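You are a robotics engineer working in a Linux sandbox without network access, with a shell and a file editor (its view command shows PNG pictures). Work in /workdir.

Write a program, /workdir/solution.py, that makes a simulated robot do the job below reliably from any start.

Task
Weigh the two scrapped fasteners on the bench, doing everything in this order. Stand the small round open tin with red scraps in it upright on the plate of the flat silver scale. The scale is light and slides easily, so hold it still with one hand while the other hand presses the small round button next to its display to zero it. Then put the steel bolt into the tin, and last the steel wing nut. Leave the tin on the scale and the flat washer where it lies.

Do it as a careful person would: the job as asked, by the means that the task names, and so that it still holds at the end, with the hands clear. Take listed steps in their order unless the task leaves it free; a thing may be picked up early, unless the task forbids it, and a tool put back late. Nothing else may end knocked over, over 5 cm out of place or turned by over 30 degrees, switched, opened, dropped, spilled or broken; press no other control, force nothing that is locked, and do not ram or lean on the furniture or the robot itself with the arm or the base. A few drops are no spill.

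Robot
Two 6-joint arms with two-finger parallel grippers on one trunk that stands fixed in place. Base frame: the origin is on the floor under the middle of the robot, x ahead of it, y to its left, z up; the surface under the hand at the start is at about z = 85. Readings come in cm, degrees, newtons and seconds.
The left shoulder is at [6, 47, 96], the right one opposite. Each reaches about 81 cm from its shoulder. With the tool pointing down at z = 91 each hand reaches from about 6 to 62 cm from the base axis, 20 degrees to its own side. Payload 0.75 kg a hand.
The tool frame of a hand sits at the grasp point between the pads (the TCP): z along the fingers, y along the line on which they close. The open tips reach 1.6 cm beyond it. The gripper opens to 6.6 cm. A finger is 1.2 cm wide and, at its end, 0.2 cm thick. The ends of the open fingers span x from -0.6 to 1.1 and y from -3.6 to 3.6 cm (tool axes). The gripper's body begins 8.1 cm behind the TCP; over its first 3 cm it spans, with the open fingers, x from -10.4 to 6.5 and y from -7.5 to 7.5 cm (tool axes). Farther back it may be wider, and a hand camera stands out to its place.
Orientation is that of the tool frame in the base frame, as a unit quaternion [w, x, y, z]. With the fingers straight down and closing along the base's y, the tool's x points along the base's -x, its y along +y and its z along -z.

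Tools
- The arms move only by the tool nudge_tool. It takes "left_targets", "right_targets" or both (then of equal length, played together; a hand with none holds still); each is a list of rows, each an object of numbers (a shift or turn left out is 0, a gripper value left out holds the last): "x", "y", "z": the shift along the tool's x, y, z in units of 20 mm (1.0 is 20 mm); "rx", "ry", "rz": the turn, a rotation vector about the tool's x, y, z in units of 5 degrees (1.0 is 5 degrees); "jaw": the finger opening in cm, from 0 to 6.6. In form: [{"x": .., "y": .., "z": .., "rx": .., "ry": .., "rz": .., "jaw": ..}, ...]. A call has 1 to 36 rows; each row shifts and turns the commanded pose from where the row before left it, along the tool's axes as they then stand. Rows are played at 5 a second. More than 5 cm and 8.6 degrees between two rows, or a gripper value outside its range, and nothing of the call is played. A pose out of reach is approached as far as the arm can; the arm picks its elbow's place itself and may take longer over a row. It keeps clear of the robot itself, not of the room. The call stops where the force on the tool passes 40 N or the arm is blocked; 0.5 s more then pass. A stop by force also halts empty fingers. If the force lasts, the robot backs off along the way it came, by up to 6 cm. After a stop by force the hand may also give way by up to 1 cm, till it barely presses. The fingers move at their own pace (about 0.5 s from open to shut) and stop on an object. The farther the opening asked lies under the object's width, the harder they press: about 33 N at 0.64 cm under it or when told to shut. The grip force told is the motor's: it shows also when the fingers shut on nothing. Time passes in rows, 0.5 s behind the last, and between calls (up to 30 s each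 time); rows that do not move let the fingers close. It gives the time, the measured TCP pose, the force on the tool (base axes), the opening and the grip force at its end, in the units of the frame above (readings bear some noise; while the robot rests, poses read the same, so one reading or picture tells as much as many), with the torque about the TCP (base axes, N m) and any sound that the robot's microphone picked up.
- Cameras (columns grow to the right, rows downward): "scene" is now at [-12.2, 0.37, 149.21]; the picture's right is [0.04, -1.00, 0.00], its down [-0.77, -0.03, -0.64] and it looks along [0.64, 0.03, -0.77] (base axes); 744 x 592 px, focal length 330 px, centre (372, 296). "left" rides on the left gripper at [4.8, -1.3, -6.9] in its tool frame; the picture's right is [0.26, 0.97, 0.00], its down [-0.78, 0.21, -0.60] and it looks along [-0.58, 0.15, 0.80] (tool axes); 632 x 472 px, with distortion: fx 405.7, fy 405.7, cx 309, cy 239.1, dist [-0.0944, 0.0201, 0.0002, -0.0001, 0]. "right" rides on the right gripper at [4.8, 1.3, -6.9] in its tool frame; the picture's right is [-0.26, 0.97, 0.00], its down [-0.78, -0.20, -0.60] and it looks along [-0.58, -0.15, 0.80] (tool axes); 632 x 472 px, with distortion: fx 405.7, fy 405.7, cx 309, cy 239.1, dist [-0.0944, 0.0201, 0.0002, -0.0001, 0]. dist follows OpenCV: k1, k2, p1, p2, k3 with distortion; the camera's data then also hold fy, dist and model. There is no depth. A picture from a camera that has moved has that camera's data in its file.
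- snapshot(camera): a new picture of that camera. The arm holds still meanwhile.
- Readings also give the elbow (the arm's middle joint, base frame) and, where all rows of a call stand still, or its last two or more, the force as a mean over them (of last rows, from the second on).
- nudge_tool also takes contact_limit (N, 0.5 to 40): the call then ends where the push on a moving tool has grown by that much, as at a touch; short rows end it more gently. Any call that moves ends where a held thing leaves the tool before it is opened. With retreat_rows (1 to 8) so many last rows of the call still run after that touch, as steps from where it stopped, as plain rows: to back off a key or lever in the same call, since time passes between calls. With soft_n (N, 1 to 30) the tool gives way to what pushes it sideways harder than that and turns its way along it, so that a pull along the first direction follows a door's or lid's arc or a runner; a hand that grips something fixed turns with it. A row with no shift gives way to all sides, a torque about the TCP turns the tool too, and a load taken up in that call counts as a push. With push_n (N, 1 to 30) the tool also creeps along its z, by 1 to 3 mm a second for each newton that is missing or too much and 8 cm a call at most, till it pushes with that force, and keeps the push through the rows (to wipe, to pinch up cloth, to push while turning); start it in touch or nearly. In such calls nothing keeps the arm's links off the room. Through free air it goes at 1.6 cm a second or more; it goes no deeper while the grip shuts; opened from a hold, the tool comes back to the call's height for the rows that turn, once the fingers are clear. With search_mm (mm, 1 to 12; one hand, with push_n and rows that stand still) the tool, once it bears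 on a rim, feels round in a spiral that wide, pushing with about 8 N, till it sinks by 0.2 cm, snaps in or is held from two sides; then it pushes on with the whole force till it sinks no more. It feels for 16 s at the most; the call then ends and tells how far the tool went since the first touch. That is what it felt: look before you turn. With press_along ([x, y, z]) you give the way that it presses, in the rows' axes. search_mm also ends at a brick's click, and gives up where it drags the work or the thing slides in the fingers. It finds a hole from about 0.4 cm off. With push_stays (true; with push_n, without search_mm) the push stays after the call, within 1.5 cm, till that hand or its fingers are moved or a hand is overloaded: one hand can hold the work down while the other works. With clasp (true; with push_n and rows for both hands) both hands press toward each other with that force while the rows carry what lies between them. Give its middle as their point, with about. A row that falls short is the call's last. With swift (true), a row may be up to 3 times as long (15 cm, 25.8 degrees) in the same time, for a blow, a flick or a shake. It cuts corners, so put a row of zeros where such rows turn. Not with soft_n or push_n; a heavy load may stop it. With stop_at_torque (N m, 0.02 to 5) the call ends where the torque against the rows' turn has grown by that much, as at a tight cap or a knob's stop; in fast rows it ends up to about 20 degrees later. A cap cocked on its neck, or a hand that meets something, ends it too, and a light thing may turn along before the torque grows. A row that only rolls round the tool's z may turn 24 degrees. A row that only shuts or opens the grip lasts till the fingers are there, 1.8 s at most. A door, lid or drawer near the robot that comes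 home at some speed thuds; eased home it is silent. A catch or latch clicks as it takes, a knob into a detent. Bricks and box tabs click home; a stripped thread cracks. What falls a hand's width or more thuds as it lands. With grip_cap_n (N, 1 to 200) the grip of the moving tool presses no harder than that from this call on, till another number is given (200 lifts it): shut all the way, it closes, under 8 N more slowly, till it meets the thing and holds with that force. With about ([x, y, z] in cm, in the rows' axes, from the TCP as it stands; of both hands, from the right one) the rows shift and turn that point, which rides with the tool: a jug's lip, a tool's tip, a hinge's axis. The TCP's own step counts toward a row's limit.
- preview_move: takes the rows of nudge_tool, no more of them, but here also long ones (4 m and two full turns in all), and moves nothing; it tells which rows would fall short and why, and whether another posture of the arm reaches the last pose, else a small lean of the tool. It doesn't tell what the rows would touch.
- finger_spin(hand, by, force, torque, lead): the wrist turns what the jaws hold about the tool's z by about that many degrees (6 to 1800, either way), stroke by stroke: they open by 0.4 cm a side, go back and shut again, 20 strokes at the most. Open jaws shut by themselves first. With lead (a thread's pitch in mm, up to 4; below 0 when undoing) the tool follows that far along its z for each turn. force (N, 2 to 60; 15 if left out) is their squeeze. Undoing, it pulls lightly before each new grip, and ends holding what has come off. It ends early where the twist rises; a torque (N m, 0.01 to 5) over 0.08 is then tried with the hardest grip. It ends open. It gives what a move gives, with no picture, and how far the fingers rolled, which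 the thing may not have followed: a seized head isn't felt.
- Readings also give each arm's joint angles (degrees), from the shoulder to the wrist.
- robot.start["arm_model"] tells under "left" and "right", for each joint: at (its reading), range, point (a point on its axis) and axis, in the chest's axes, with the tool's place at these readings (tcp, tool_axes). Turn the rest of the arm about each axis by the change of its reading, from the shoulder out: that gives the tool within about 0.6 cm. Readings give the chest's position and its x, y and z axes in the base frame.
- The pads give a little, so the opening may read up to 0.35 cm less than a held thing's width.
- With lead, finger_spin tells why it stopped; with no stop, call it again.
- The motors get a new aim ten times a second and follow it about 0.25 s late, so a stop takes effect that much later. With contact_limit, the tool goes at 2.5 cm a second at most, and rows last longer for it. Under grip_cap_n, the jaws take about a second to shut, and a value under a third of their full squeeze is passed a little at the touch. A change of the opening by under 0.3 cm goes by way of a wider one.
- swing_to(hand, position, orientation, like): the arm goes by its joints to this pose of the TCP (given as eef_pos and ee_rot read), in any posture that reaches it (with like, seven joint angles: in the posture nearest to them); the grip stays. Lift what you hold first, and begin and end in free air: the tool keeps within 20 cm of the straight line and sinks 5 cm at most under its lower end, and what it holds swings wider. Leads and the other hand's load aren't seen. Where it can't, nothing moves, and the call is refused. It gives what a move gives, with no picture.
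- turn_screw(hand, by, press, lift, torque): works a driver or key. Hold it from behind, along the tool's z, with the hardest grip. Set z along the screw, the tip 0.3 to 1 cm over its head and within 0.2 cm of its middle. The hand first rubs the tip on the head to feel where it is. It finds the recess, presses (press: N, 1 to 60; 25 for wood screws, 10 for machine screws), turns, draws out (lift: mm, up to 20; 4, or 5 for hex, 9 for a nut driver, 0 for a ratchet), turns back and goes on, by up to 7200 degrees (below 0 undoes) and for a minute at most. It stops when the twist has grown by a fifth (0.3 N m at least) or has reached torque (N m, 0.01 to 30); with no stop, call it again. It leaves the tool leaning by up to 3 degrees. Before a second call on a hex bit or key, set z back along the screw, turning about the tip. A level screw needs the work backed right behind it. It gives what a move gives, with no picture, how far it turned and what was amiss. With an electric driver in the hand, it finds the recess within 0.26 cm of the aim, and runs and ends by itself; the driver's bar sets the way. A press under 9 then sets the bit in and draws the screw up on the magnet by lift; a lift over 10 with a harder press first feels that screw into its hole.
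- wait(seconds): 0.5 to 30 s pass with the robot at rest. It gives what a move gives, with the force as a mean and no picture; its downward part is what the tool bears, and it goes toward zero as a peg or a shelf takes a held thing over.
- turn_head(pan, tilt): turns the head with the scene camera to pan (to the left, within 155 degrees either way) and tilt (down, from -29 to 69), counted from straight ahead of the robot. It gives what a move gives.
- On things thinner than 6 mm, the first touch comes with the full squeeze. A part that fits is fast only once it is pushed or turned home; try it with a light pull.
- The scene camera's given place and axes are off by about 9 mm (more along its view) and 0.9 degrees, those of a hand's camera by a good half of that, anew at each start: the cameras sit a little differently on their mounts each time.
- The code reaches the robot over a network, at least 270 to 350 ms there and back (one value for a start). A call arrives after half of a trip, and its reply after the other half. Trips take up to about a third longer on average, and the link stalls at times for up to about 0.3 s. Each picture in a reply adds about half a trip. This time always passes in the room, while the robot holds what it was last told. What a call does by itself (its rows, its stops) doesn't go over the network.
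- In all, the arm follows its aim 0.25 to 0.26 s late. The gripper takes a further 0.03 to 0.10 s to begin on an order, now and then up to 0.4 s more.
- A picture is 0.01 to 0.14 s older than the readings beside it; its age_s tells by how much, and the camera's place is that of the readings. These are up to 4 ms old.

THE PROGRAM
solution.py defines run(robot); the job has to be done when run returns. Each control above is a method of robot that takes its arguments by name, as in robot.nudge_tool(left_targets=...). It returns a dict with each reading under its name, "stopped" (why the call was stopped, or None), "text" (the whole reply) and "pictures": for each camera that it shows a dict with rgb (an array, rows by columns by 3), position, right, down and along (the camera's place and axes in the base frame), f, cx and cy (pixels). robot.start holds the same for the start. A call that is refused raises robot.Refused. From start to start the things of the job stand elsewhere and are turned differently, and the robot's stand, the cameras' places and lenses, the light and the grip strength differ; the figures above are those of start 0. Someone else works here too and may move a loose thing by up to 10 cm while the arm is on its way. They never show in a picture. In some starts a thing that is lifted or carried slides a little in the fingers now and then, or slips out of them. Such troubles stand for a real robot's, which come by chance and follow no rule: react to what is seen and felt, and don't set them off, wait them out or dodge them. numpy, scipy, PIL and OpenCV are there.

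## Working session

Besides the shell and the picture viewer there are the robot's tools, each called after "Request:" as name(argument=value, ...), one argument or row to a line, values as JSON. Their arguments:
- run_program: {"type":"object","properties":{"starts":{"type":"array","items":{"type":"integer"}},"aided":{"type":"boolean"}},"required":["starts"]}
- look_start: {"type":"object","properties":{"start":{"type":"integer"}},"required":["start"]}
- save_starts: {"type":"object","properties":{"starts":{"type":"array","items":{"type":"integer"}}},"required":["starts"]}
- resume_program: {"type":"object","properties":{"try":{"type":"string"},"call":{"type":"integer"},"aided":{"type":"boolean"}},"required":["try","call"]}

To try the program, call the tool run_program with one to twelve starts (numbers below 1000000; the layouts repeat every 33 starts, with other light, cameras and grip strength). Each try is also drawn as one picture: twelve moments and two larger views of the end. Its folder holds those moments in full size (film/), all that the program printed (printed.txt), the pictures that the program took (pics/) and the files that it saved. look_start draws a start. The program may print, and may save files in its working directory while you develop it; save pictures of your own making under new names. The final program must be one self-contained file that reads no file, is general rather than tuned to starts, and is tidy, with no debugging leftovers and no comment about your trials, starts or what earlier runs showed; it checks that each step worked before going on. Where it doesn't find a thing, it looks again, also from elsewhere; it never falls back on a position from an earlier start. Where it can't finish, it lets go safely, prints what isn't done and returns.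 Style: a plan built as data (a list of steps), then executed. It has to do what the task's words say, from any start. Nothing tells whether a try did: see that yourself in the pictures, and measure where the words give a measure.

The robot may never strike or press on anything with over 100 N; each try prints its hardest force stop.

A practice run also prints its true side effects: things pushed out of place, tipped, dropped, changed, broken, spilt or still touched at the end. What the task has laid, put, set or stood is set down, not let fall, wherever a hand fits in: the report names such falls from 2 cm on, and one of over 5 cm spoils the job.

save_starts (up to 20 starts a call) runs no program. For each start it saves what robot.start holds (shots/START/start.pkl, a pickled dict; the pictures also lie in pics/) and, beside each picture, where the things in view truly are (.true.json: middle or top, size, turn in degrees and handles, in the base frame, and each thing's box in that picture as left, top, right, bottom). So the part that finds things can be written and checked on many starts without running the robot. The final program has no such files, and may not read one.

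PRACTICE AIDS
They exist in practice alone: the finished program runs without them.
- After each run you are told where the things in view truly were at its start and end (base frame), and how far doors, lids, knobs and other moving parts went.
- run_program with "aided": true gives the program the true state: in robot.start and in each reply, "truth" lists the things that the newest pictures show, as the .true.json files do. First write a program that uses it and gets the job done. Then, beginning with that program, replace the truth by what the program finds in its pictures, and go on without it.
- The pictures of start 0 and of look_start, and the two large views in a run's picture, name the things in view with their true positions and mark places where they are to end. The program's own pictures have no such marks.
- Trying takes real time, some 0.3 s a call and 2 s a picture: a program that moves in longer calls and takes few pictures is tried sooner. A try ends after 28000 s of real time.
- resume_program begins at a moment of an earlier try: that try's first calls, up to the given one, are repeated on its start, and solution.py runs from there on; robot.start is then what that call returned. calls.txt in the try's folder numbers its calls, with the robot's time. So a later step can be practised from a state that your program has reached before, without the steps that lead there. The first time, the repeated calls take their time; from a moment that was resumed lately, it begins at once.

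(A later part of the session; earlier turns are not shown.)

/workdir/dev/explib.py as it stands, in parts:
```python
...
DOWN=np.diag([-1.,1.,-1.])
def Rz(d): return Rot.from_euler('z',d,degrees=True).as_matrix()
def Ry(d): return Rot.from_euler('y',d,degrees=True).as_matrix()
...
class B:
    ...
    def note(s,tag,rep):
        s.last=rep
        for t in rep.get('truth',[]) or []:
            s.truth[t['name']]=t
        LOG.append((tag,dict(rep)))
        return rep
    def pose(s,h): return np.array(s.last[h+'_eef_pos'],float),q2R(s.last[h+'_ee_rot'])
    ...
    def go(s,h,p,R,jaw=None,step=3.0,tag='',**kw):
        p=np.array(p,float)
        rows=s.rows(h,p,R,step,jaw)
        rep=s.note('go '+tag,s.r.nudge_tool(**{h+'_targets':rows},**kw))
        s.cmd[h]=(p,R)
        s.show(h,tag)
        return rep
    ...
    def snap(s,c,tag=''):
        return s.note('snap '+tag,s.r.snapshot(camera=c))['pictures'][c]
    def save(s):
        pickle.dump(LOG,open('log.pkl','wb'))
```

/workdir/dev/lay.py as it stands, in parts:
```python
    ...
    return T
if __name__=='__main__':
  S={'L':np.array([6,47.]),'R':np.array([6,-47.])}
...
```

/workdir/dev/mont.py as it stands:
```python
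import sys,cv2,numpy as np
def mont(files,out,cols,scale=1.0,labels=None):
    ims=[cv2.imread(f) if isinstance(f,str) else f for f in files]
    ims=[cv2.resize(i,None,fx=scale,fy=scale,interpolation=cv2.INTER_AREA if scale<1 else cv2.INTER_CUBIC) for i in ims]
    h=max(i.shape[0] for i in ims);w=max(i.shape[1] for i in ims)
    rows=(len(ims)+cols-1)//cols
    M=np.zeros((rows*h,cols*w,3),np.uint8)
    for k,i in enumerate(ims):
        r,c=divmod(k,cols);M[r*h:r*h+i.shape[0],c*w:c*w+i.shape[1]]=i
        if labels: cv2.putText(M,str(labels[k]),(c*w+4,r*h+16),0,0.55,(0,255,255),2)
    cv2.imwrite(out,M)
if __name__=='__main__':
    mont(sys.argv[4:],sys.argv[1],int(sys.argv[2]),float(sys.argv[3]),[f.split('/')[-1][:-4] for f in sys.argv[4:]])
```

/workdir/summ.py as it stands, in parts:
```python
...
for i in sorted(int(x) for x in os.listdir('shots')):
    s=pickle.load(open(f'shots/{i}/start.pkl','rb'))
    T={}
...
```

View /workdir/dev/a.png

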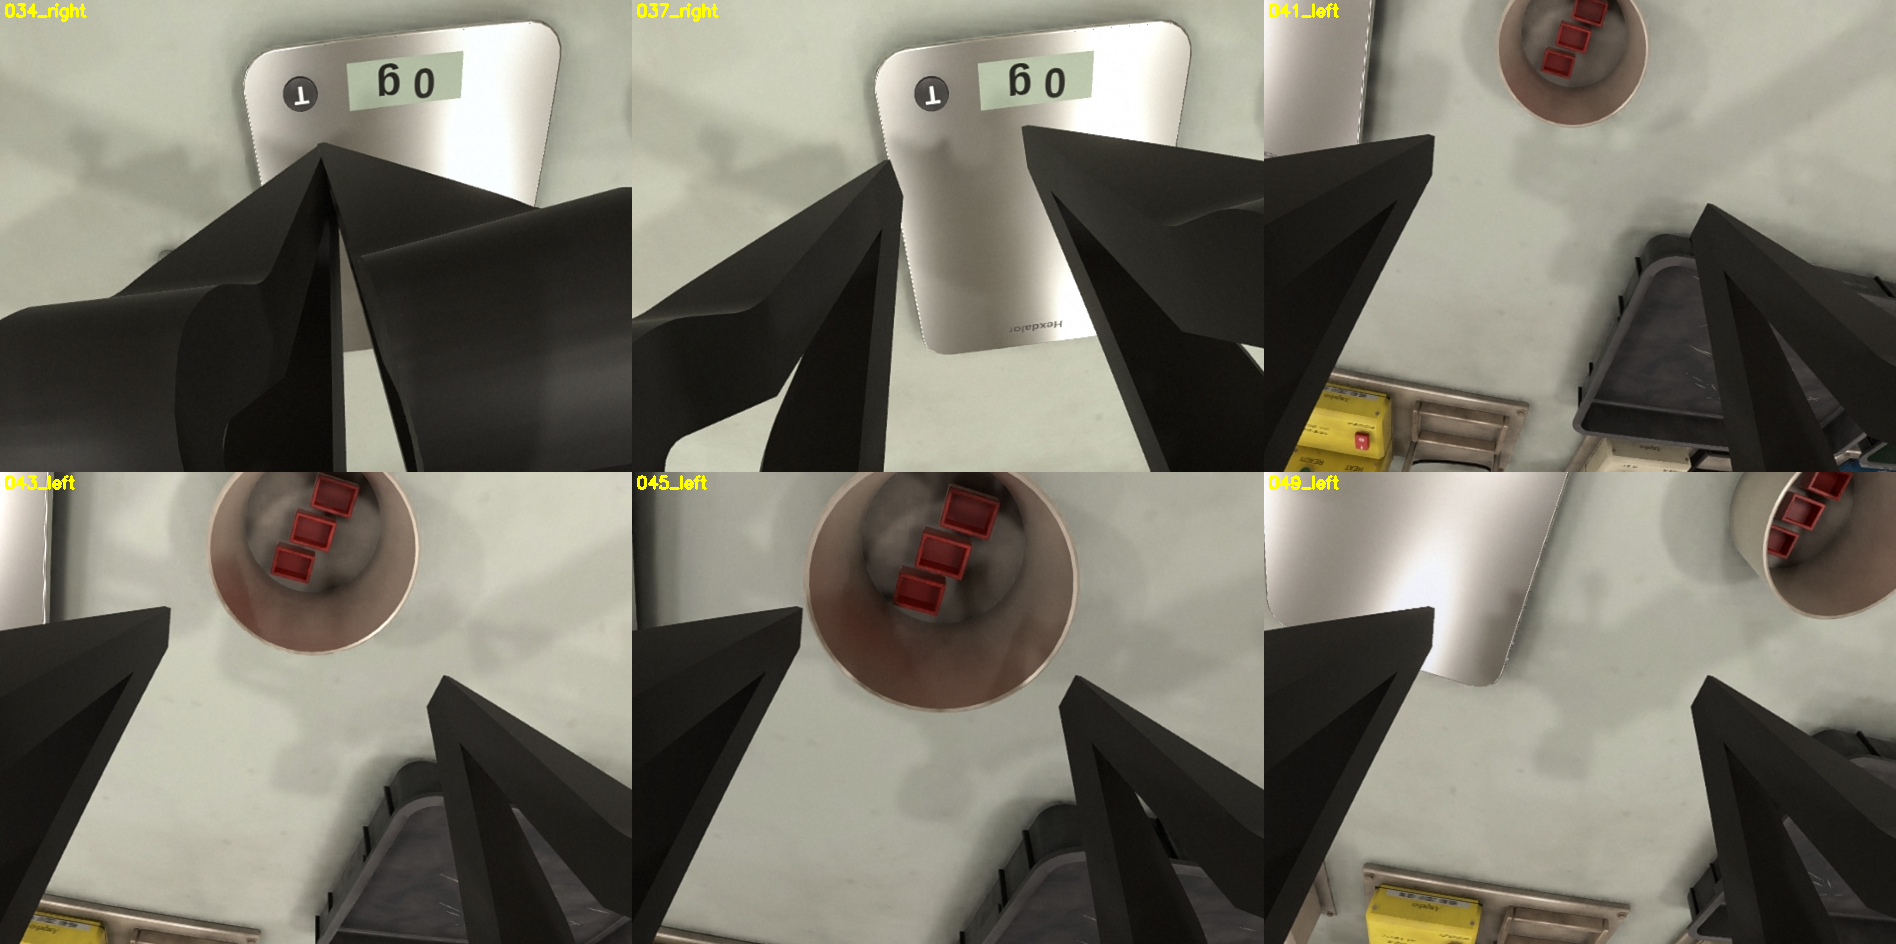

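```bash
cd /workdir; cat > dev/geo.py <<'E'
import numpy as np,cv2,pickle
from scipy.spatial.transform import Rotation as Rot
def q2R(q): return Rot.from_quat([q[1],q[2],q[3],q[0]]).as_matrix()
def K(p): return np.array([[p['f'],0,p['cx']],[0,p.get('fy',p['f']),p['cy']],[0,0,1.]])
def D(p): return np.array(p.get('dist',np.zeros(5)),float)
def camR(p):
    M=np.array([p['right'],p['down'],p['along']],float).T
    u,s,v=np.linalg.svd(M);return u@v
def proj(p,X,R=None,c=None):
    R=camR(p) if R is None else R; c=np.array(p['position']) if c is None else c
    Y=(np.atleast_2d(X)-c)@R
    return cv2.projectPoints(Y.reshape(-1,1,3).astype(float),np.zeros(3),np.zeros(3),K(p),D(p))[0].reshape(-1,2)
def rays(p,uv):
    n=cv2.undistortPointsIter(np.array(uv,float).reshape(-1,1,2),K(p),D(p),None,None,(3,30,1e-9)).reshape(-1,2)
    return np.c_[n,np.ones(len(n))]
def snaps(run):
    L=pickle.load(open(f'/workdir/runs/{run}/log.pkl','rb'));out=[];last=None
    for tag,r in L:
        if 'left_eef_pos' in r:last=r
        for c,p in (r.get('pictures') or {}).items(): out.append((tag,c,p,last,r.get('truth')))
    return out
E
python3 - <<'E'
import sys;sys.path.insert(0,'/workdir/dev')
from geo import *
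S=snaps('003_start3')
for i,(tag,c,p,last,tr) in enumerate(S):
    if c=='scene':continue
    R=q2R(last[c+'_ee_rot']);t=np.array(last[c+'_eef_pos'])
    print(i,tag,c,t,(R.T@(p['position']-t)).round(2),(R.T@camR(p)).T.round(3).tolist())
# fingers
tag,c,p,last,tr=S[6]
R=q2R(last[c+'_ee_rot']);t=np.array(last[c+'_eef_pos'])
ct=R.T@(p['position']-t);Rt=R.T@camR(p)
def bp(uv,y):
    d=rays(p,[uv])[0]@Rt.T; return (ct+d*(y-ct[1])/d[1]).round(2)
for uv in [(186,178),(202,212),(157,470),(167,248),(110,470),(0,398),(0,280)]: print(uv,bp(uv,-3.3))
for uv in [(474,106),(474,149),(630,412),(517,171),(630,350),(630,180),(630,113)]: print(uv,bp(uv,3.3))
cv2.imwrite('/workdir/dev/a.png',cv2.cvtColor(cv2.resize(np.clip((S[6][2]['rgb']/255.)**0.45*300,0,255).astype(np.uint8),None,fx=2,fy=2),cv2.COLOR_RGB2BGR))
E
```

```text
1 start right [ 26.68 -11.57 110.6 ] [ 4.76  1.29 -7.01] [[-0.258, 0.966, -0.001], [-0.775, -0.208, -0.597], [-0.577, -0.153, 0.802]]
2 start left [ 28.06   7.55 112.7 ] [ 4.65 -1.29 -6.94] [[0.255, 0.967, -0.002], [-0.776, 0.203, -0.597], [-0.577, 0.154, 0.802]]
4 snap bolt right [ 29.97 -32.57 102.64] [ 4.73  1.32 -6.92] [[-0.256, 0.967, -0.002], [-0.776, -0.206, -0.596], [-0.577, -0.151, 0.803]]
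5 snap bolt right [ 29.92 -32.3   95.53] [ 4.71  1.32 -6.83] [[-0.257, 0.967, -0.001], [-0.775, -0.207, -0.597], [-0.578, -0.152, 0.802]]
6 snap bolt right [ 30.06 -32.26  91.44] [ 4.75  1.29 -6.94] [[-0.256, 0.967, -0.002], [-0.775, -0.207, -0.597], [-0.578, -0.151, 0.802]]
7 snap nut right [ 43.33 -17.91 101.95] [ 4.67  1.37 -6.96] [[-0.257, 0.966, -0.002], [-0.775, -0.207, -0.597], [-0.577, -0.152, 0.802]]
8 snap nut right [ 43.53 -17.66  95.76] [ 4.76  1.3  -6.93] [[-0.257, 0.966, -0.001], [-0.776, -0.207, -0.596], [-0.577, -0.152, 0.803]]
9 snap nut right [ 43.64 -17.59  91.75] [ 4.72  1.29 -6.93] [[-0.257, 0.966, -0.002], [-0.775, -0.208, -0.596], [-0.577, -0.151, 0.803]]
10 snap btn right [ 34.49  -6.51 102.08] [ 4.74  1.36 -7.01] [[-0.257, 0.966, -0.001], [-0.775, -0.207, -0.597], [-0.577, -0.153, 0.802]]
11 snap btn right [34.56 -6.45 95.76] [ 4.8   1.27 -6.87] [[-0.256, 0.967, -0.003], [-0.776, -0.207, -0.596], [-0.577, -0.15, 0.803]]
12 snap btn right [34.65 -6.33 91.66] [ 4.74  1.28 -6.95] [[-0.256, 0.967, -0.003], [-0.775, -0.207, -0.597], [-0.578, -0.151, 0.802]]
13 snap shut right [ 34.5   -6.37 100.75] [ 4.77  1.28 -7.01] [[-0.257, 0.966, -0.001], [-0.775, -0.207, -0.597], [-0.577, -0.153, 0.802]]
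14 snap 3 right [ 34.5   -6.37 100.83] [ 4.74  1.33 -7.02] [[-0.258, 0.966, -0.001], [-0.774, -0.207, -0.598], [-0.578, -0.154, 0.802]]
15 snap tin left [ 37.45  21.22 110.23] [ 4.6  -1.35 -6.94] [[0.256, 0.967, -0.0], [-0.775, 0.205, -0.599], [-0.579, 0.153, 0.801]]
16 snap tin left [ 37.85  20.86 102.55] [ 4.67 -1.25 -6.79] [[0.255, 0.967, -0.001], [-0.775, 0.204, -0.598], [-0.578, 0.154, 0.802]]
17 snap tin left [37.68 21.02 97.93] [ 4.64 -1.29 -6.86] [[0.254, 0.967, -0.002], [-0.776, 0.203, -0.597], [-0.577, 0.154, 0.802]]
18 snap pan left [ 42.09   8.05 105.31] [ 4.65 -1.28 -6.94] [[0.255, 0.967, -0.002], [-0.776, 0.203, -0.597], [-0.577, 0.154, 0.802]]
19 snap pan left [ 36.44   7.79 103.72] [ 4.71 -1.25 -6.84] [[0.256, 0.967, -0.003], [-0.776, 0.203, -0.597], [-0.577, 0.155, 0.802]]
(186, 178) [ 0.55 -3.3   2.92]
(202, 212) [-0.58 -3.3   2.88]
(157, 470) [-1.85 -3.3  -3.79]
(167, 248) [ 0.11 -3.3   0.34]
(110, 470) [-0.64 -3.3  -4.3 ]
(0, 398) [ 1.65 -3.3  -4.46]
(0, 280) [ 2.56 -3.3  -3.37]
(474, 106) [ 2.11  3.3  -0.69]
(474, 149) [ 1.32  3.3  -0.61]
(630, 412) [ 0.75  3.3  -5.11]
(517, 171) [ 1.8   3.3  -2.34]
(630, 350) [ 1.37  3.3  -4.86]
(630, 180) [ 2.8   3.3  -4.36]
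(630, 113) [ 3.29  3.3  -4.22]
```

View /workdir/dev/a.png

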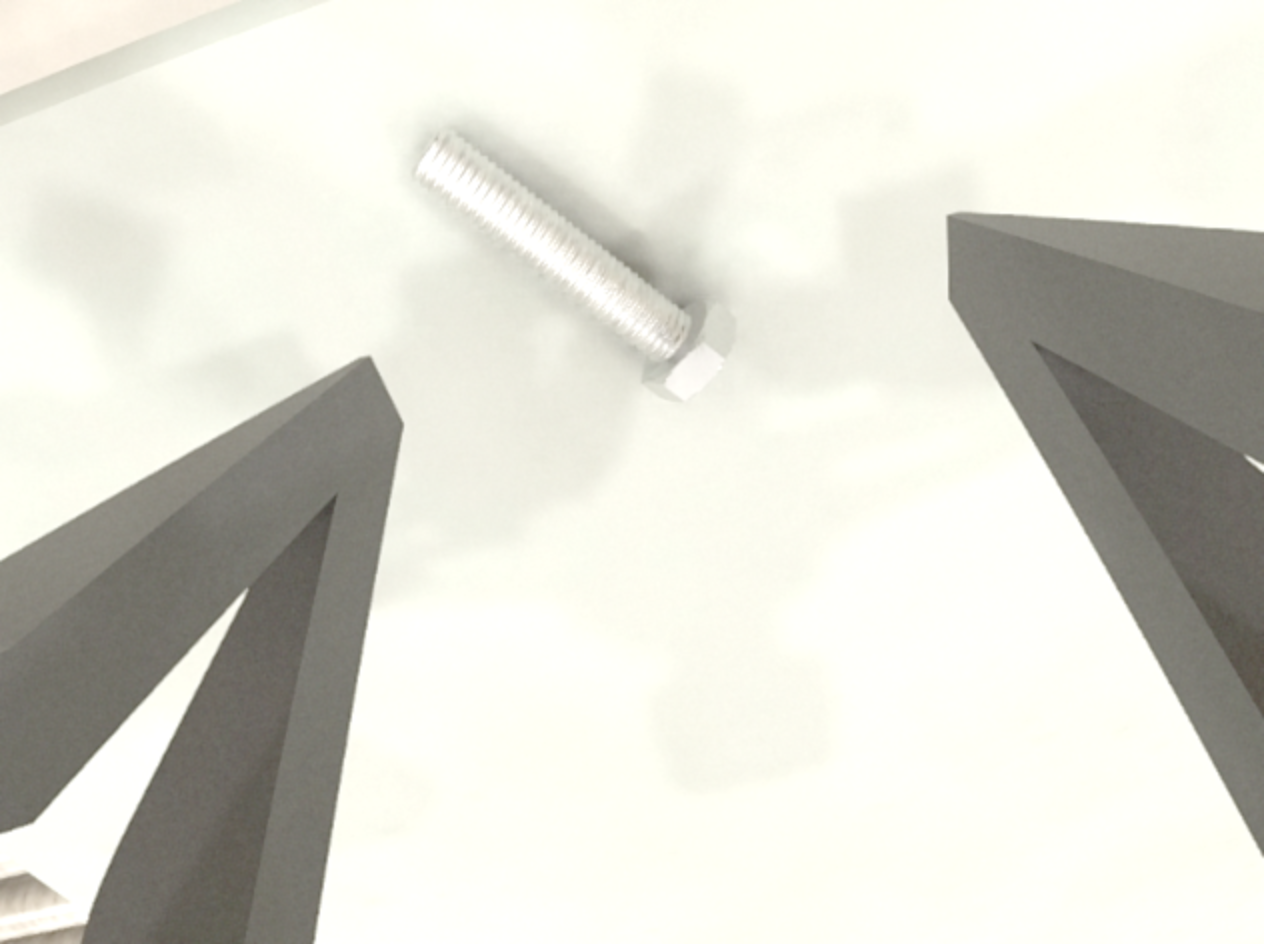

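```bash
cd /workdir; cat >> dev/explib.py <<'E'
SH={'left':np.array([6,47.,96]),'right':np.array([6,-47.,96])}
def orient(h,p,lean=0,spin=0):
    d=np.array(p[:2])-SH[h][:2];az=np.degrees(np.arctan2(d[1],d[0]))
    return Rz(az)@Ry(-lean)@DOWN@Rz(spin)
E
sed -i "s/        s.last=rep$/        if 'left_eef_pos' in rep: s.last=rep/" dev/explib.py
cat dev/explib.py > solution.py; cat >> solution.py <<'E'
def run(robot):
    b=B(robot)
    try:
        T=b.truth
        park={'left':[25,42,112],'right':[25,-42,112]}
        for h in park: b.go(h,park[h],DOWN,tag='park')
        b.note('head',robot.turn_head(pan=0,tilt=55));b.snap('scene')
        sc=np.array(T['check scale']['centre'])
        for h in ('right','left'):
            d=sc-SH[h];d[2]=0;d/=np.linalg.norm(d);t=np.cross([0,0,1],d)
            c=sc-7*d;c[2]=101
            R=orient(h,c)
            b.go(h,c+[0,0,3],R,tag='over');
            for tag,off,lean,spin in [('down',[0,0,0],0,0),('left',3*t,0,0),('right',0*t,0,0),('right',-3*t,0,0),('left',0*t,0,0),('in',-3*d,0,0),('out',0*t,0,0),('low',[0,0,-4],0,0),('up',0*t,0,0),
                   ('lean',-6*d,15,0),('lean',-10*d,30,0),('unlean',0*d,0,0),('spin',5*d-5*t,0,-70),('spin',5*d+5*t,0,70),('unspin',0*d,0,0)]:
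                p=c+np.array(off);b.go(h,p,orient(h,c,lean,spin),tag=tag);b.snap(h,'scale '+tag)
            q=np.array([38,0,0.])+[0,-18 if h=='right' else 22,0]
            if h=='right': q=np.array([24,-44,0.])
            else: q=np.array([24,46,0.])
            b.go(h,q+[0,0,102],DOWN,tag='free')
            b.go(h,q+[6,0,92],DOWN,tag='free')
            for j in(6.6,5,3.5,2,0):
                b.go(h,q+[6,0,92],DOWN,jaw=j,tag='jaw');b.snap(h,'jaw')
            if h=='right':
                for dx in(0.3,0.6,0.9,0.6,0.3,0): b.go(h,q+[6+dx,0,92],DOWN,tag='dx')
                for dx in(0.3,0.6,0.9,0.6,0.3,0): b.go(h,q+[6,dx,92],DOWN,tag='dy')
                for z in(89,88,87.5,87,86.5,86,85.5,85,84.5,84,85,86,87,88,89,90): b.go(h,q+[6,0,z],DOWN,tag='touch')
                b.go(h,q+[6,0,92],DOWN,tag='touch')
                r=b.go(h,q+[6,0,83],DOWN,tag='limit',contact_limit=5,step=0.5);print(r['text'])
                b.cmd[h]=b.pose(h)
                b.go(h,*b.cmd[h],tag='zero')
            b.go(h,q+[6,0,100],DOWN,jaw=6.6,tag='up')
            b.go(h,park[h],DOWN,tag='park')
    finally:
        b.save()
E
```

```text
(no output)
```

Request:
run_program(
  starts=[8],
  aided=true,
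)

```text
start 8: the program ran to its end; ended at 140 s after 125 calls; force stops 2, the hardest at 51 N; side effects: none; picture: runs/004_start8/film.png
truly, at the start (base frame, cm): scrap tin middle [28.8, 31.1, 88.5], turned 160.0 degrees; check scale pan top [33.7, 2.7, 86.8], turned -58.0 degrees; check scale middle [32.2, 1.8, 85.9], turned -58.0 degrees; check scale tare button middle [27.8, -7.4, 86.9], slid to -0.0 (shut 0.0, open 0.2); bolt middle [29.9, -30.9, 85.9], turned 30.0 degrees; wing nut middle [49.8, -21.5, 86.0], turned 50.0 degrees; washer middle [21.3, 20.0, 85.1], turned -90.0 degrees; used post cap middle [28.8, 31.1, 86.0], turned 160.0 degrees; used post cap middle [30.0, 32.8, 86.0], turned 160.0 degrees; right bench drawer middle [37.9, 5.0, 71.9], slid to 0.0 (shut 0.0, open 38.0)
truly, at the end (base frame, cm): scrap tin middle [28.8, 31.1, 88.5], turned 160.0 degrees; check scale pan top [33.7, 2.7, 86.8], turned -58.0 degrees; check scale middle [32.2, 1.8, 85.9], turned -58.0 degrees; check scale tare button middle [27.8, -7.4, 86.9], slid to -0.0 (shut 0.0, open 0.2); bolt middle [29.9, -30.9, 85.9], turned 30.0 degrees; wing nut middle [49.8, -21.5, 86.0], turned 50.0 degrees; used post cap middle [30.0, 32.8, 86.0], turned 160.0 degrees; washer middle [21.3, 20.0, 85.1], turned -90.0 degrees; dark tray middle [61.5, 48.0, 87.5], turned -89.0 degrees
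truly, parts that move: check scale tare button slides from 0 (shut) to 2 (open) mm: -0 at the start, -0 to -0 on the way, -0 at the end; right bench drawer slides from 0 (shut) to 380 (open) mm: 0 at the start, 0 to 0 on the way, 0 at the end
      t=102.3 left cmd [ 27.19  10.45 101.  ] err [ 0.11 -0.21 -1.06] rot [1.  0.9 0.6] F [9.8, -16.6, 3.6] gap 6.59 0.0 None []
out        t=103.8 left cmd [ 28.69   7.86 101.  ] err [-0.15  0.34  0.16] rot [-0.4  0.1  0.4] F [-8.9, 15.0, -6.8] gap 6.59 0.1 None []
low        t=105.4 left cmd [28.69  7.86 97.  ] err [0.07 0.03 0.72] rot [-0.7 -0.1  0.6] F [1.7, -1.5, 6.6] gap 6.59 0.1 None []
up         t=107.1 left cmd [ 28.69   7.86 101.  ] err [-0.03  0.13 -0.68] rot [0.4 0.4 0.6] F [-6.0, 8.6, -7.6] gap 6.59 0.1 None []
lean       t=108.9 left cmd [ 25.68  13.05 101.  ] err [ 0.18 -0.12 -0.67] rot [1.1 0.8 0.5] F [6.5, -13.6, 2.9] gap 6.59 0.1 None []
lean       t=110.6 left cmd [ 23.67  16.51 101.  ] err [ 0.04 -0.11 -0.45] rot [0.8 0.7 0.2] F [5.9, -11.3, 2.8] gap 6.59 0.0 None []
unlean     t=112.6 left cmd [ 28.69   7.86 101.  ] err [-0.17  0.28  0.19] rot [-0.9 -0.2 -0. ] F [-8.4, 14.1, -6.3] gap 6.59 0.0 None []
spin       t=115.7 left cmd [ 26.87   1.02 101.  ] err [0.11 0.26 0.22] rot [-0.5 -0.  -0.1] F [-8.8, 21.4, -7.5] gap 6.59 0.1 None []
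spin       t=120.5 left cmd [ 35.52   6.04 101.  ] err [-0.06  0.08  0.27] rot [-0.4  0.2  0.5] F [-13.8, 17.8, -6.9] gap 6.59 0.0 None []
unspin     t=123.6 left cmd [ 28.69   7.86 101.  ] err [ 0.26 -0.12 -1.23] rot [ 1.2  1.  -0.1] F [11.8, -19.9, 4.4] gap 6.59 0.0 None []
free       t=127.5 left cmd [ 24.  46. 102.] err [ 0.01 -0.04 -0.26] rot [-1.   0.3  0.2] F [12.0, -1.7, 3.0] gap 6.59 0.0 None []
free       t=129.1 left cmd [30. 46. 92.] err [-0.12 -0.07  0.32] rot [-0.9 -0.3  0.5] F [0.6, 1.1, 6.7] gap 6.59 0.0 None []
jaw        t=130.1 left cmd [30. 46. 92.] err [-0.07 -0.07  0.17] rot [-0.9 -0.3  0.5] F [-0.2, 0.8, 6.1] gap 6.59 0.1 None []
jaw        t=131.8 left cmd [30. 46. 92.] err [-0.1  -0.12  0.13] rot [-0.9 -0.2  0.3] F [0.8, 1.4, 7.3] gap 5.0 0.1 None []
jaw        t=133.4 left cmd [30. 46. 92.] err [-0.13 -0.15  0.08] rot [-0.9 -0.1  0.3] F [-3.5, 0.3, 5.2] gap 3.51 0.1 None []
jaw        t=134.9 left cmd [30. 46. 92.] err [-0.08 -0.15  0.04] rot [-0.9 -0.2  0.5] F [3.0, -0.4, 6.1] gap 1.99 0.1 None []
jaw        t=136.6 left cmd [30. 46. 92.] err [-0.11 -0.17  0.02] rot [-0.9 -0.2  0.5] F [-0.1, 0.4, 0.6] gap 0.0 18.6 None []
up         t=138.4 left cmd [ 30.  46. 100.] err [-0.3  -0.06 -0.96] rot [-0.8  1.8  0.3] F [2.5, -0.1, -8.9] gap 6.55 0.1 None []
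park       t=140.2 left cmd [ 25.  42. 112.] err [ 0.09  0.25 -0.85] rot [-0.3  1.5  0.3] F [2.4, 0.6, -6.6] gap 6.55 0.1 None []
```

```bash
cd /workdir; sed -n 20,72p runs/004_start8/printed.txt | sed 's/None \[\]//; s/right cmd//' | cut -c1-200 | grep -v "^left_\|^chest\|^head"
```

```text
free       t=46.7  [ 30. -44.  92.] err [-0.03  0.22  0.42] rot [ 1.  -0.9  0.3] F [0.9, 1.6, 6.8] gap 6.59 0.1 
jaw        t=47.7  [ 30. -44.  92.] err [0.02 0.21 0.27] rot [ 1.  -0.8  0.3] F [1.0, 0.4, 8.5] gap 6.59 0.1 
jaw        t=49.4  [ 30. -44.  92.] err [0.   0.2  0.15] rot [ 0.9 -0.6  0.2] F [-2.1, -0.3, 4.9] gap 5.0 0.1 
jaw        t=51.0  [ 30. -44.  92.] err [-0.02  0.19  0.1 ] rot [ 0.9 -0.5  0.2] F [-3.1, 0.8, 3.5] gap 3.51 0.0 
jaw        t=52.6  [ 30. -44.  92.] err [-0.06  0.18  0.09] rot [ 0.9 -0.5  0.3] F [-3.9, -1.1, 0.3] gap 1.99 0.1 
jaw        t=54.3  [ 30. -44.  92.] err [-0.07  0.18  0.08] rot [ 0.9 -0.5  0.3] F [-4.2, -0.8, 1.5] gap 0.0 18.0 
dx         t=55.7  [ 30.3 -44.   92. ] err [-0.36  0.18 -0.11] rot [0.9 0.1 0.3] F [-11.5, -0.3, -2.3] gap 0.0 18.7 
dx         t=56.7  [ 30.6 -44.   92. ] err [-0.31  0.2  -0.13] rot [0.8 0.2 0.2] F [-11.7, -0.2, -2.4] gap 0.0 17.7 
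dx         t=57.7  [ 30.9 -44.   92. ] err [-0.35  0.22 -0.14] rot [0.8 0.2 0.2] F [-12.8, 0.1, -2.4] gap 0.0 17.8 
dx         t=58.7  [ 30.6 -44.   92. ] err [-0.03  0.22 -0.13] rot [0.8 0.2 0.2] F [-0.4, 1.5, 0.4] gap 0.0 18.2 
dx         t=59.8  [ 30.3 -44.   92. ] err [ 0.2   0.19 -0.18] rot [0.8 0.3 0.2] F [9.9, 2.3, 1.2] gap 0.0 17.6 
dx         t=60.8  [ 30. -44.  92.] err [ 0.2   0.15 -0.32] rot [0.8 0.7 0.2] F [14.7, 1.4, -3.0] gap 0.0 18.0 
dy         t=61.8  [ 30.  -43.7  92. ] err [ 0.14  0.08 -0.36] rot [0.8 0.7 0.3] F [12.4, 0.6, -0.8] gap 0.0 17.8 
dy         t=62.8  [ 30.  -43.4  92. ] err [ 0.06  0.11 -0.37] rot [0.8 0.8 0.3] F [9.1, -0.3, -0.2] gap 0.0 18.3 
dy         t=63.8  [ 30.  -43.1  92. ] err [ 0.03  0.02 -0.37] rot [0.8 0.8 0.3] F [8.5, -1.0, -4.9] gap 0.0 18.2 
dy         t=64.8  [ 30.  -43.4  92. ] err [ 0.02  0.29 -0.37] rot [0.8 0.8 0.2] F [11.1, 4.3, -4.1] gap 0.0 18.1 
dy         t=65.8  [ 30.  -43.7  92. ] err [ 0.04  0.22 -0.37] rot [0.8 0.8 0.2] F [7.9, 2.7, -3.5] gap 0.0 18.2 
dy         t=66.8  [ 30. -44.  92.] err [ 0.08  0.27 -0.38] rot [0.8 0.8 0.2] F [12.5, 2.7, -1.1] gap 0.0 18.4 
touch      t=67.8  [ 30. -44.  89.] err [0.25 0.2  0.38] rot [ 0.8 -0.5  0.1] F [0.8, 1.2, 6.7] gap 0.0 17.9 
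touch      t=68.8  [ 30. -44.  88.] err [0.26 0.18 0.31] rot [ 0.8 -0.5  0.2] F [1.6, 1.4, 8.1] gap 0.0 17.8 
touch      t=69.8  [ 30.  -44.   87.5] err [0.28 0.19 0.25] rot [ 0.8 -0.5  0.2] F [2.2, 0.7, 6.9] gap 0.0 18.1 
touch      t=70.8  [ 30. -44.  87.] err [0.26 0.2  0.29] rot [ 0.8 -0.5  0.2] F [1.4, -1.7, 7.4] gap 0.0 18.3 
touch      t=71.8  [ 30.  -44.   86.5] err [0.29 0.22 0.28] rot [ 0.8 -0.5  0.2] F [1.9, 0.4, 7.7] gap 0.0 18.4 
touch      t=72.8  [ 30. -44.  86.] err [0.29 0.2  0.56] rot [ 0.8 -0.6  0.2] F [0.7, -2.3, 28.0] gap 0.0 17.9 
touch      t=74.1  [ 30.  -44.   85.5] err [0.32 0.29 1.11] rot [ 0.9 -0.8  0.2] F [-5.8, 1.9, -1.7] gap 0.0 0.2 stopped in row 1 (right hand): the force on the tool passed its limit at 50 N (the read
touch      t=75.1  [ 30. -44.  85.] err [0.35 0.24 1.59] rot [ 0.8 -0.9  0.2] F [-7.6, -1.1, 20.5] gap 0.02 0.4 
touch      t=76.5  [ 30.  -44.   84.5] err [0.33 0.26 2.11] rot [ 0.8 -0.9  0.2] F [-5.9, -0.8, 2.3] gap 0.0 0.0 stopped in row 1 (right hand): the force on the tool passed its limit at 51 N (the read
touch      t=77.5  [ 30. -44.  84.] err [0.36 0.28 2.6 ] rot [ 0.8 -1.   0.2] F [-4.1, -1.5, 18.8] gap 0.02 0.4 
touch      t=78.5  [ 30. -44.  85.] err [0.08 0.21 1.62] rot [ 0.7 -0.2  0.2] F [-3.8, -0.3, -8.2] gap 0.0 0.0 
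touch      t=79.5  [ 30. -44.  86.] err [-0.03  0.23  1.42] rot [0.6 0.5 0.2] F [-0.2, 1.7, -11.9] gap 0.0 0.2 
touch      t=80.5  [ 30. -44.  87.] err [-0.04  0.22  1.39] rot [0.6 0.5 0.3] F [0.1, 0.7, -12.1] gap 0.0 0.1 
touch      t=81.5  [ 30. -44.  88.] err [-0.04  0.2   1.4 ] rot [0.6 0.5 0.3] F [0.0, 0.9, -11.0] gap 0.0 0.0 
touch      t=82.5  [ 30. -44.  89.] err [-0.07  0.2   1.35] rot [0.6 0.3 0.3] F [0.1, 0.1, -11.5] gap 0.0 0.0 
touch      t=83.5  [ 30. -44.  90.] err [-0.13  0.2   1.42] rot [0.6 0.3 0.3] F [1.0, 0.4, -10.5] gap 0.0 0.1 
touch      t=84.5  [ 30. -44.  92.] err [-0.09  0.14  1.29] rot [0.6 0.3 0.3] F [0.7, 1.3, -9.9] gap 0.0 0.0 
limit      t=85.9  [ 30. -44.  83.] err [ 0.2   0.16 10.34] rot [ 0.7 -0.3  0.3] F [0.4, 0.7, 0.3] gap 0.0 0.0 stopped in row 3 (right hand): the force on the tool changed by as much as was asked; the
time_s: 85.9
right_eef_pos: [30.2, -43.84, 93.34]
right_ee_rot: [0.003, -0.003, 1.0, 0.006]
right_contact_force: [0.4, 0.7, 0.3]
right_moment: [0.05, 0.08, -0.02]
right_finger_gap: 0.0
right_grasp_force: 0.0
right_joint angles: [6.9, -16.3, 0.0, 132.3, 0.7, 63.5, 6.2]
right_elbow: [3.3, -47.3, 126.49]
```

```bash
cd /workdir; grep -o "stopped in row.*" runs/004_start8/printed.txt | cut -c1-600 | uniq; grep "^zero" runs/004_start8/printed.txt; python3 - <<'E'
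import sys;sys.path.insert(0,'/workdir/dev')
from geo import *
from mont import mont
S=snaps('004_start8')
print([(i,s[0],s[1]) for i,s in enumerate(S)])
mont([cv2.cvtColor(S[i][2]['rgb'],cv2.COLOR_RGB2BGR) for i in (4,13,14,16,17,19,21,22,24,34,36,39)],'/workdir/dev/a.png',4,0.75)
E
```

```text
stopped in row 1 (right hand): the force on the tool passed its limit at 50 N (the readings are from after the stop); the commanded pose is now the measured one []
stopped in row 1 (right hand): the force on the tool passed its limit at 51 N (the readings are from after the stop); the commanded pose is now the measured one []
stopped in row 3 (right hand): the force on the tool changed by as much as was asked; the commanded pose now lies on the row's line, as far along as the tool got []
stopped in row 3 (right hand): the force on the tool changed by as much as was asked; the commanded pose now lies on the row's line, as far along as the tool got
zero       t=86.9 right cmd [ 30.2  -43.84  93.34] err [ 0.19 -0.01 -0.02] rot [-0.1 -0.7  0.1] F [8.5, 0.1, 3.5] gap 0.0 0.0 None []
[(0, 'start', 'scene'), (1, 'start', 'right'), (2, 'start', 'left'), (3, 'snap ', 'scene'), (4, 'snap scale down', 'right'), (5, 'snap scale left', 'right'), (6, 'snap scale right', 'right'), (7, 'snap scale right', 'right'), (8, 'snap scale left', 'right'), (9, 'snap scale in', 'right'), (10, 'snap scale out', 'right'), (11, 'snap scale low', 'right'), (12, 'snap scale up', 'right'), (13, 'snap scale lean', 'right'), (14, 'snap scale lean', 'right'), (15, 'snap scale unlean', 'right'), (16, 'snap scale spin', 'right'), (17, 'snap scale spin', 'right'), (18, 'snap scale unspin', 'right'), (19, 'snap jaw', 'right'), (20, 'snap jaw', 'right'), (21, 'snap jaw', 'right'), (22, 'snap jaw', 'right'), (23, 'snap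 jaw', 'right'), (24, 'snap scale down', 'left'), (25, 'snap scale left', 'left'), (26, 'snap scale right', 'left'), (27, 'snap scale right', 'left'), (28, 'snap scale left', 'left'), (29, 'snap scale in', 'left'), (30, 'snap scale out', 'left'), (31, 'snap scale low', 'left'), (32, 'snap scale up', 'left'), (33, 'snap scale lean', 'left'), (34, 'snap scale lean', 'left'), (35, 'snap scale unlean', 'left'), (36, 'snap scale spin', 'left'), (37, 'snap scale spin', 'left'), (38, 'snap scale unspin', 'left'), (39, 'snap jaw', 'left'), (40, 'snap jaw', 'left'), (41, 'snap jaw', 'left'), (42, 'snap jaw', 'left'), (43, 'snap jaw', 'left')]
```

View /workdir/dev/a.png

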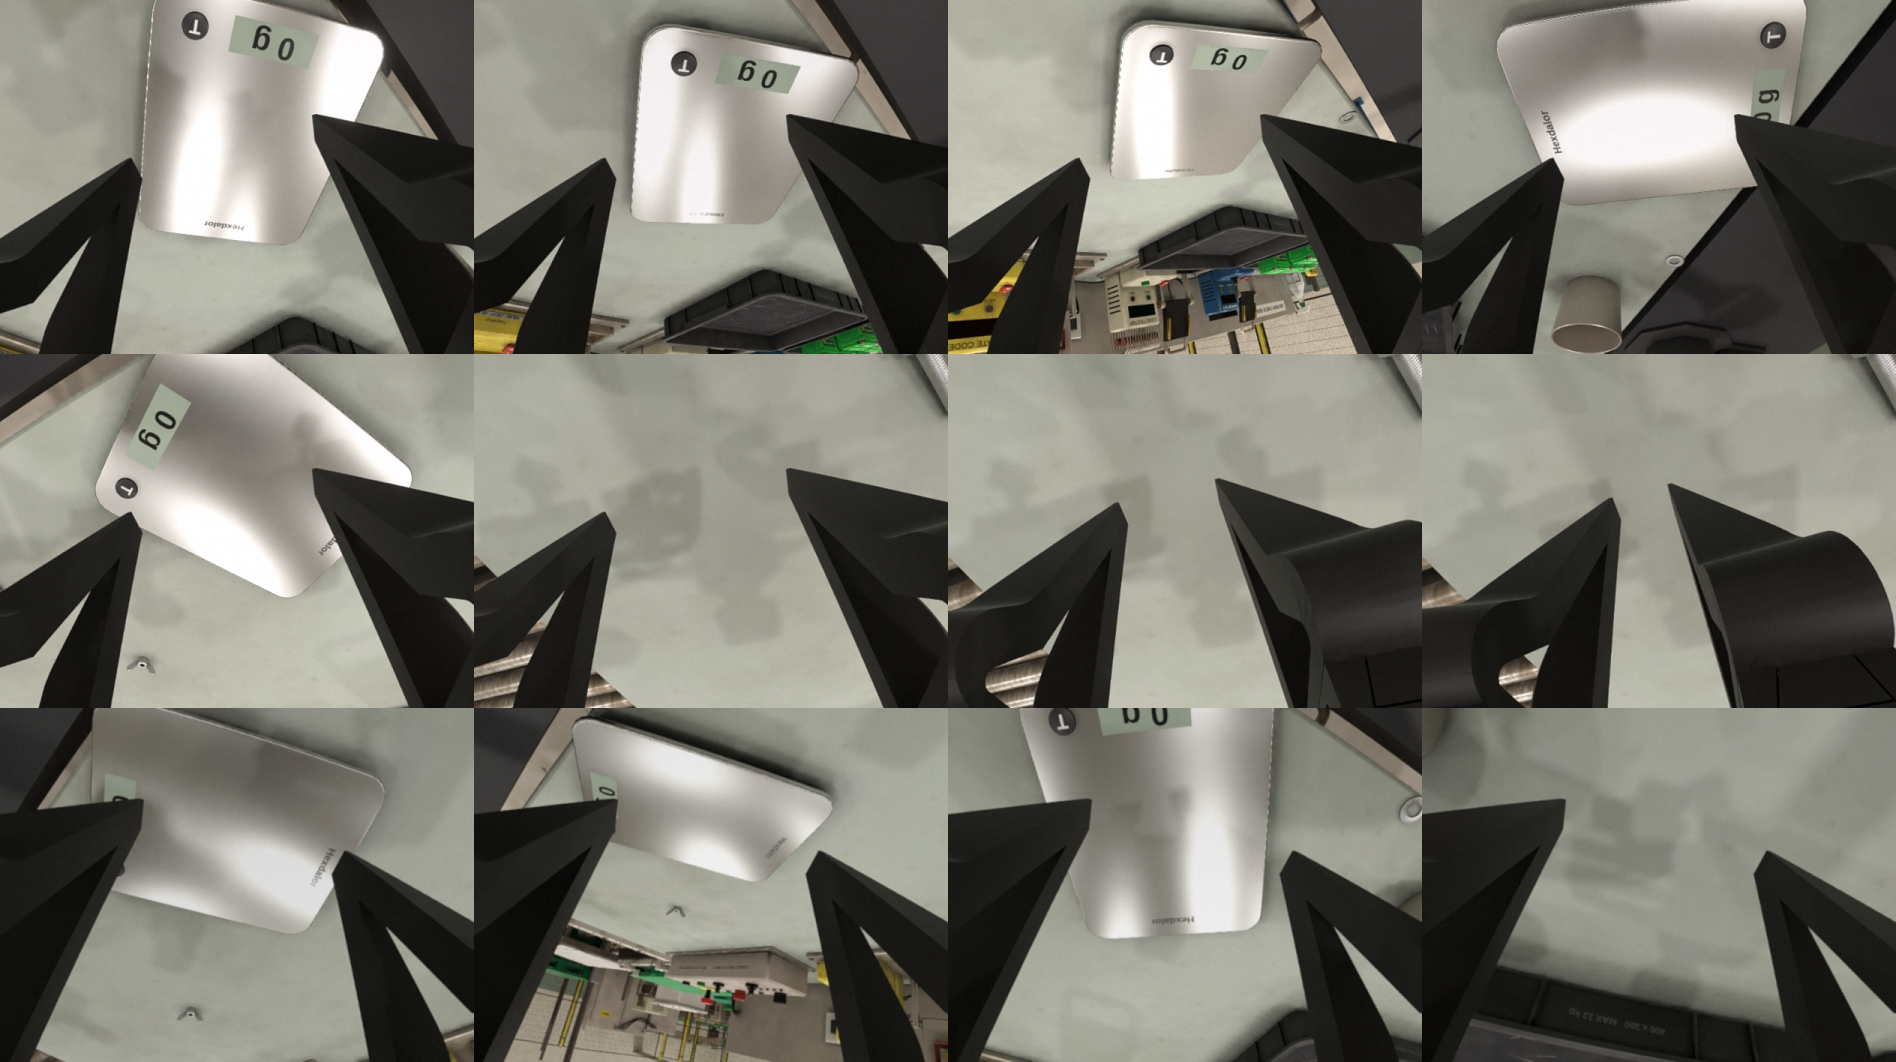

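```bash
cd /workdir; cat > dev/fing.py <<'E'
import sys;sys.path.insert(0,'/workdir/dev')
from geo import *
from scipy.ndimage import map_coordinates,gaussian_filter
from scipy.optimize import least_squares
import itertools
def mount(p,last,c):
    R=q2R(last[c+'_ee_rot']);t=np.array(last[c+'_eef_pos'])
    return R.T@camR(p),R.T@(p['position']-t)
def model(m):
    zt,xa,xb,s3,s1x,s1y,th=m
    P=[];Tn=[];I=[]
    for sg in(-1,1):
        y=3.295*sg
        for s in np.linspace(.25,3,14):
            P.append([xb-s3*s,y,zt-s]);Tn.append([-s3,0,-1]);I.append([1,0,0])
            P.append([xa+s1x*s,y+sg*(th+s1y*s),zt-s]);Tn.append([s1x,sg*s1y,-1]);I.append([-1,0,0])
        for u in np.linspace(.15,.85,8):
            P.append([xb+(xa-xb)*u,y,zt]);Tn.append([1,0,0]);I.append([0,0,-1])
    return np.array(P),np.array(Tn,float),np.array(I,float)
def pr(p,X,R,c):
    Y=(X-c)@R;x=Y[...,0]/Y[...,2];y=Y[...,1]/Y[...,2];r=x*x+y*y;d=D(p);k=1+d[0]*r+d[1]*r*r
    return np.stack([p['f']*x*k+p['cx'],p['f']*y*k+p['cy']],-1)
def normals(p,P,Tn,I,R,c):
    u=pr(p,P,R,c);t=pr(p,P+.01*Tn,R,c)-u;n=np.c_[-t[:,1],t[:,0]];n/=np.linalg.norm(n,axis=1)[:,None]
    s=np.sign(((pr(p,P+.01*I,R,c)-u)*n).sum(1));return u,-n*s[:,None]
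def samp(g,u): return map_coordinates(g,[u[...,1],u[...,0]],order=1,mode='nearest')
def coarse(p,R,c,m):
    g=np.log(gaussian_filter(p['rgb'].astype(float).mean(2),1.5)+15)
    P,Tn,I=model(m);u,n=normals(p,P,Tn,I,R,c)
    a=np.arange(-1.3,1.31,.1);G=np.array(list(itertools.product(a,a,a)))
    U=pr(p,P[None],R,(c+G)[:,None])
    s=np.clip(samp(g,U+4*n)-samp(g,U-4*n),-.5,1).mean(1)
    return G[s.argmax()],s.max()
def edges(p,R,c,m,r=6):
    g=gaussian_filter(p['rgb'].astype(float).mean(2),.8)
    P,Tn,I=model(m);u,n=normals(p,P,Tn,I,R,c);o=np.arange(-r,r+.01,.25)
    pf=samp(g,u[:,None]+o[None,:,None]*n[:,None]);d=pf[:,4:]-pf[:,:-4];k=d.argmax(1)
    return u+o[k+2][:,None]*n,n,d.max(1)>10
if __name__=='__main__':
    m=np.array([1.6,.67,-.33,.19,.316,.3,.15]);data=[]
    for i in range(33):
        s=pickle.load(open(f'shots/{i}/start.pkl','rb'))
        for c in('left','right'):
            p=s['pictures'][c];R,t=mount(p,s,c);d,sc=coarse(p,R,t,m)
            if i<3:print(i,c,t.round(2),Rot.from_matrix(R).as_rotvec(degrees=True).round(1),p['cx'],p['cy'],p['dist'],d.round(1),round(sc,2))
            if sc>.6:data.append([p,R,t,np.r_[d,0,0,0],c])
    print(len(data),np.std([d[2] for d in data if d[4]=='left'],0))
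    def pose(d,x):return Rot.from_rotvec(x[3:],degrees=True).as_matrix()@d[1],d[2]+x[:3]
    from scipy.sparse import lil_matrix
    for it in range(4):
        E=[edges(d[0],*pose(d,d[3]),m,8 if it<2 else 3) for d in data]
        def res(x):
            P=model(x[:7])[0];o=[]
            for k,d in enumerate(data):
                y=x[7+6*k:13+6*k];e,n,ok=E[k]
                o.append(np.r_[((pr(d[0],P,*pose(d,y))-e)*n).sum(1)*ok,y[:3]/.4,y[3:]/.35])
            return np.concatenate(o)
        x0=np.r_[m,np.concatenate([d[3] for d in data])];N=78
        sp=lil_matrix((N*len(data),len(x0)));sp[:,:7]=1
        for k in range(len(data)):sp[N*k:N*k+N,7+6*k:13+6*k]=1
        r=least_squares(res,x0,jac_sparsity=sp,loss='soft_l1',x_scale='jac',max_nfev=60);m=r.x[:7]
        for k,d in enumerate(data):d[3]=r.x[7+6*k:13+6*k]
        Y=r.x[7:].reshape(-1,6)
        print(m.round(3),np.sqrt(np.mean(r.fun**2)).round(3),Y.mean(0).round(2),Y.std(0).round(2),abs(Y).max(0).round(2))
E
time python3 dev/fing.py
```

```text
0 left [ 4.86 -1.16 -6.91] [-31.2 -24.1  72.4] 309.0 239.1 [-0.0944  0.0201  0.0002 -0.0001  0.    ] [-0.3  0.3 -0.2] 0.74
0 right [ 4.83  1.3  -7.  ] [-25.7 -33.5 100.7] 309.0 239.1 [-0.0944  0.0201  0.0002 -0.0001  0.    ] [ 0.4 -0.1  0.6] 0.88
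1 left [ 4.85 -1.29 -6.91] [-31.2 -24.   72.5] 309.0 239.1 [-0.0944  0.0201  0.0002 -0.0001  0.    ] [-0.2  0.4  0.4] 0.67
1 right [ 4.79  1.26 -6.99] [-25.7 -33.4 100.8] 309.0 239.1 [-0.0944  0.0201  0.0002 -0.0001  0.    ] [ 0.4 -0.3 -0.3] 0.82
2 left [ 4.77 -1.41 -6.91] [-31.4 -24.   72.4] 309.0 239.1 [-0.0944  0.0201  0.0002 -0.0001  0.    ] [-0.1  0.2 -0.2] 0.75
2 right [ 4.76  1.24 -6.99] [-25.8 -33.4 100.7] 309.0 239.1 [-0.0944  0.0201  0.0002 -0.0001  0.    ] [-0.7  0.6  0.5] 0.77
59 [0.09597185 0.08165199 0.01134512]
[ 1.819  0.771 -0.304  0.165  0.252  0.262 -0.242] 0.988 [-0.03  0.01 -0.02  0.01  0.04 -0.06] [0.32 0.33 0.52 1.64 0.56 0.46] [0.89 0.78 1.19 3.11 1.36 1.06]
[ 1.817  0.784 -0.313  0.165  0.249  0.289 -0.18 ] 0.774 [-0.03  0.02 -0.02  0.02 -0.   -0.05] [0.34 0.3  0.53 1.44 0.45 0.39] [0.92 0.72 1.22 2.8  0.95 0.94]
[ 1.818  0.779 -0.31   0.164  0.251  0.283 -0.15 ] 0.672 [-0.03  0.01 -0.02  0.    0.01 -0.06] [0.33 0.3  0.53 1.45 0.47 0.4 ] [0.91 0.71 1.22 2.73 1.03 0.96]
[ 1.817  0.777 -0.308  0.165  0.254  0.274 -0.14 ] 0.66 [-0.02  0.01 -0.02  0.01  0.01 -0.06] [0.33 0.3  0.53 1.45 0.48 0.39] [0.91 0.71 1.23 2.71 1.04 0.93]
real	0m16.124s
user	0m15.852s
sys	0m0.370s
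```

```bash
cd /workdir; python3 - <<'E'
import re
s=open('dev/fing.py').read()
s=s.replace("zt,xa,xb,s3,s1x,s1y,th=m","zt,xa,xb,s3,s1x,s1y,th,s3y=m")
s=s.replace("P.append([xb-s3*s,y,zt-s]);Tn.append([-s3,0,-1])","P.append([xb-s3*s,y+sg*s3y*s,zt-s]);Tn.append([-s3,sg*s3y,-1])")
s=s.replace(".316,.3,.15])",".316,.3,.15,0.03])").replace("x[:7]","x[:8]").replace("7+6*k:13+6*k","8+6*k:14+6*k").replace("sp[:,:7]","sp[:,:8]").replace("x[7:]","x[8:]")
s=s.replace("np.linspace(.25,3,14)","np.linspace(.3,3,14)")
s+='''
    F=r.fun.reshape(len(data),-1);np.set_printoptions(linewidth=200,precision=2,suppress=True)
    for nm,sl in(('E3a',slice(0,28,2)),('E1a',slice(1,28,2)),('E2a',slice(28,36)),('E3b',slice(36,64,2)),('E1b',slice(37,64,2)),('E2b',slice(64,72))):
        print(nm,np.median(F[[d[4]=='right' for d in data]][:,sl],0))
    d=data[1];im=cv2.resize(np.clip((d[0]['rgb']/255.)**0.45*300,0,255).astype(np.uint8),None,fx=6,fy=6)
    U=pr(d[0],model(m)[0],*pose(d,d[3]))
    for u in U:cv2.circle(im,tuple(((u+.5)*6).astype(int)),2,(0,0,255),-1)
    C=[((U[k]+.5)*6).astype(int) for k in(32,68)]
    cv2.imwrite('dev/a.png',np.hstack([im[c[1]-200:c[1]+400,c[0]-400:c[0]+400] for c in C]))
'''
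open('dev/fing.py','w').write(s)
E
python3 dev/fing.py | tail -10
```

```text
[ 1.703  0.721 -0.279  0.338  0.215  0.419  0.153  0.09 ] 0.745 [-0.03  0.02 -0.02  0.04  0.03 -0.05] [0.38 0.27 0.57 0.22 0.28 0.32] [1.03 0.62 1.36 0.78 1.13 1.  ]
[ 1.706  0.706 -0.27   0.358  0.21   0.41   0.227  0.098] 0.658 [-0.02  0.02 -0.02  0.05  0.01 -0.06] [0.38 0.27 0.57 0.23 0.3  0.33] [1.01 0.62 1.36 0.91 1.01 0.97]
[ 1.708  0.704 -0.275  0.357  0.206  0.419  0.217  0.098] 0.38 [-0.02  0.02 -0.01  0.04  0.   -0.05] [0.38 0.27 0.57 0.24 0.24 0.32] [1.03 0.6  1.36 0.89 0.8  1.  ]
[ 1.708  0.705 -0.275  0.357  0.205  0.424  0.213  0.098] 0.372 [-0.02  0.02 -0.01  0.04  0.   -0.05] [0.38 0.27 0.57 0.23 0.24 0.32] [1.03 0.6  1.36 0.85 0.81 0.99]
E3a [ 0.01  0.02  0.2  -0.02  0.    0.    0.04  0.    0.03 -0.    0.02  0.01  0.02  0.01]
E1a [ 0.03  0.01  0.    0.05  0.01 -0.03  0.04  0.    0.01  0.    0.04  0.    0.02  0.  ]
E2a [ 0.   -0.   -0.   -0.01  0.    0.01 -0.18 -0.01]
E3b [-0.03  0.    0.01 -0.   -0.01  0.01 -0.01 -0.04  0.02  0.03  0.01  0.02  0.02  0.03]
E1b [-0.06 -0.19 -0.06  0.    0.06 -0.02  0.01  0.03  0.03  0.    0.05  0.02  0.1  -0.09]
E2b [-0.12 -0.03 -0.22  0.02  0.03 -0.    0.24  0.32]
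```

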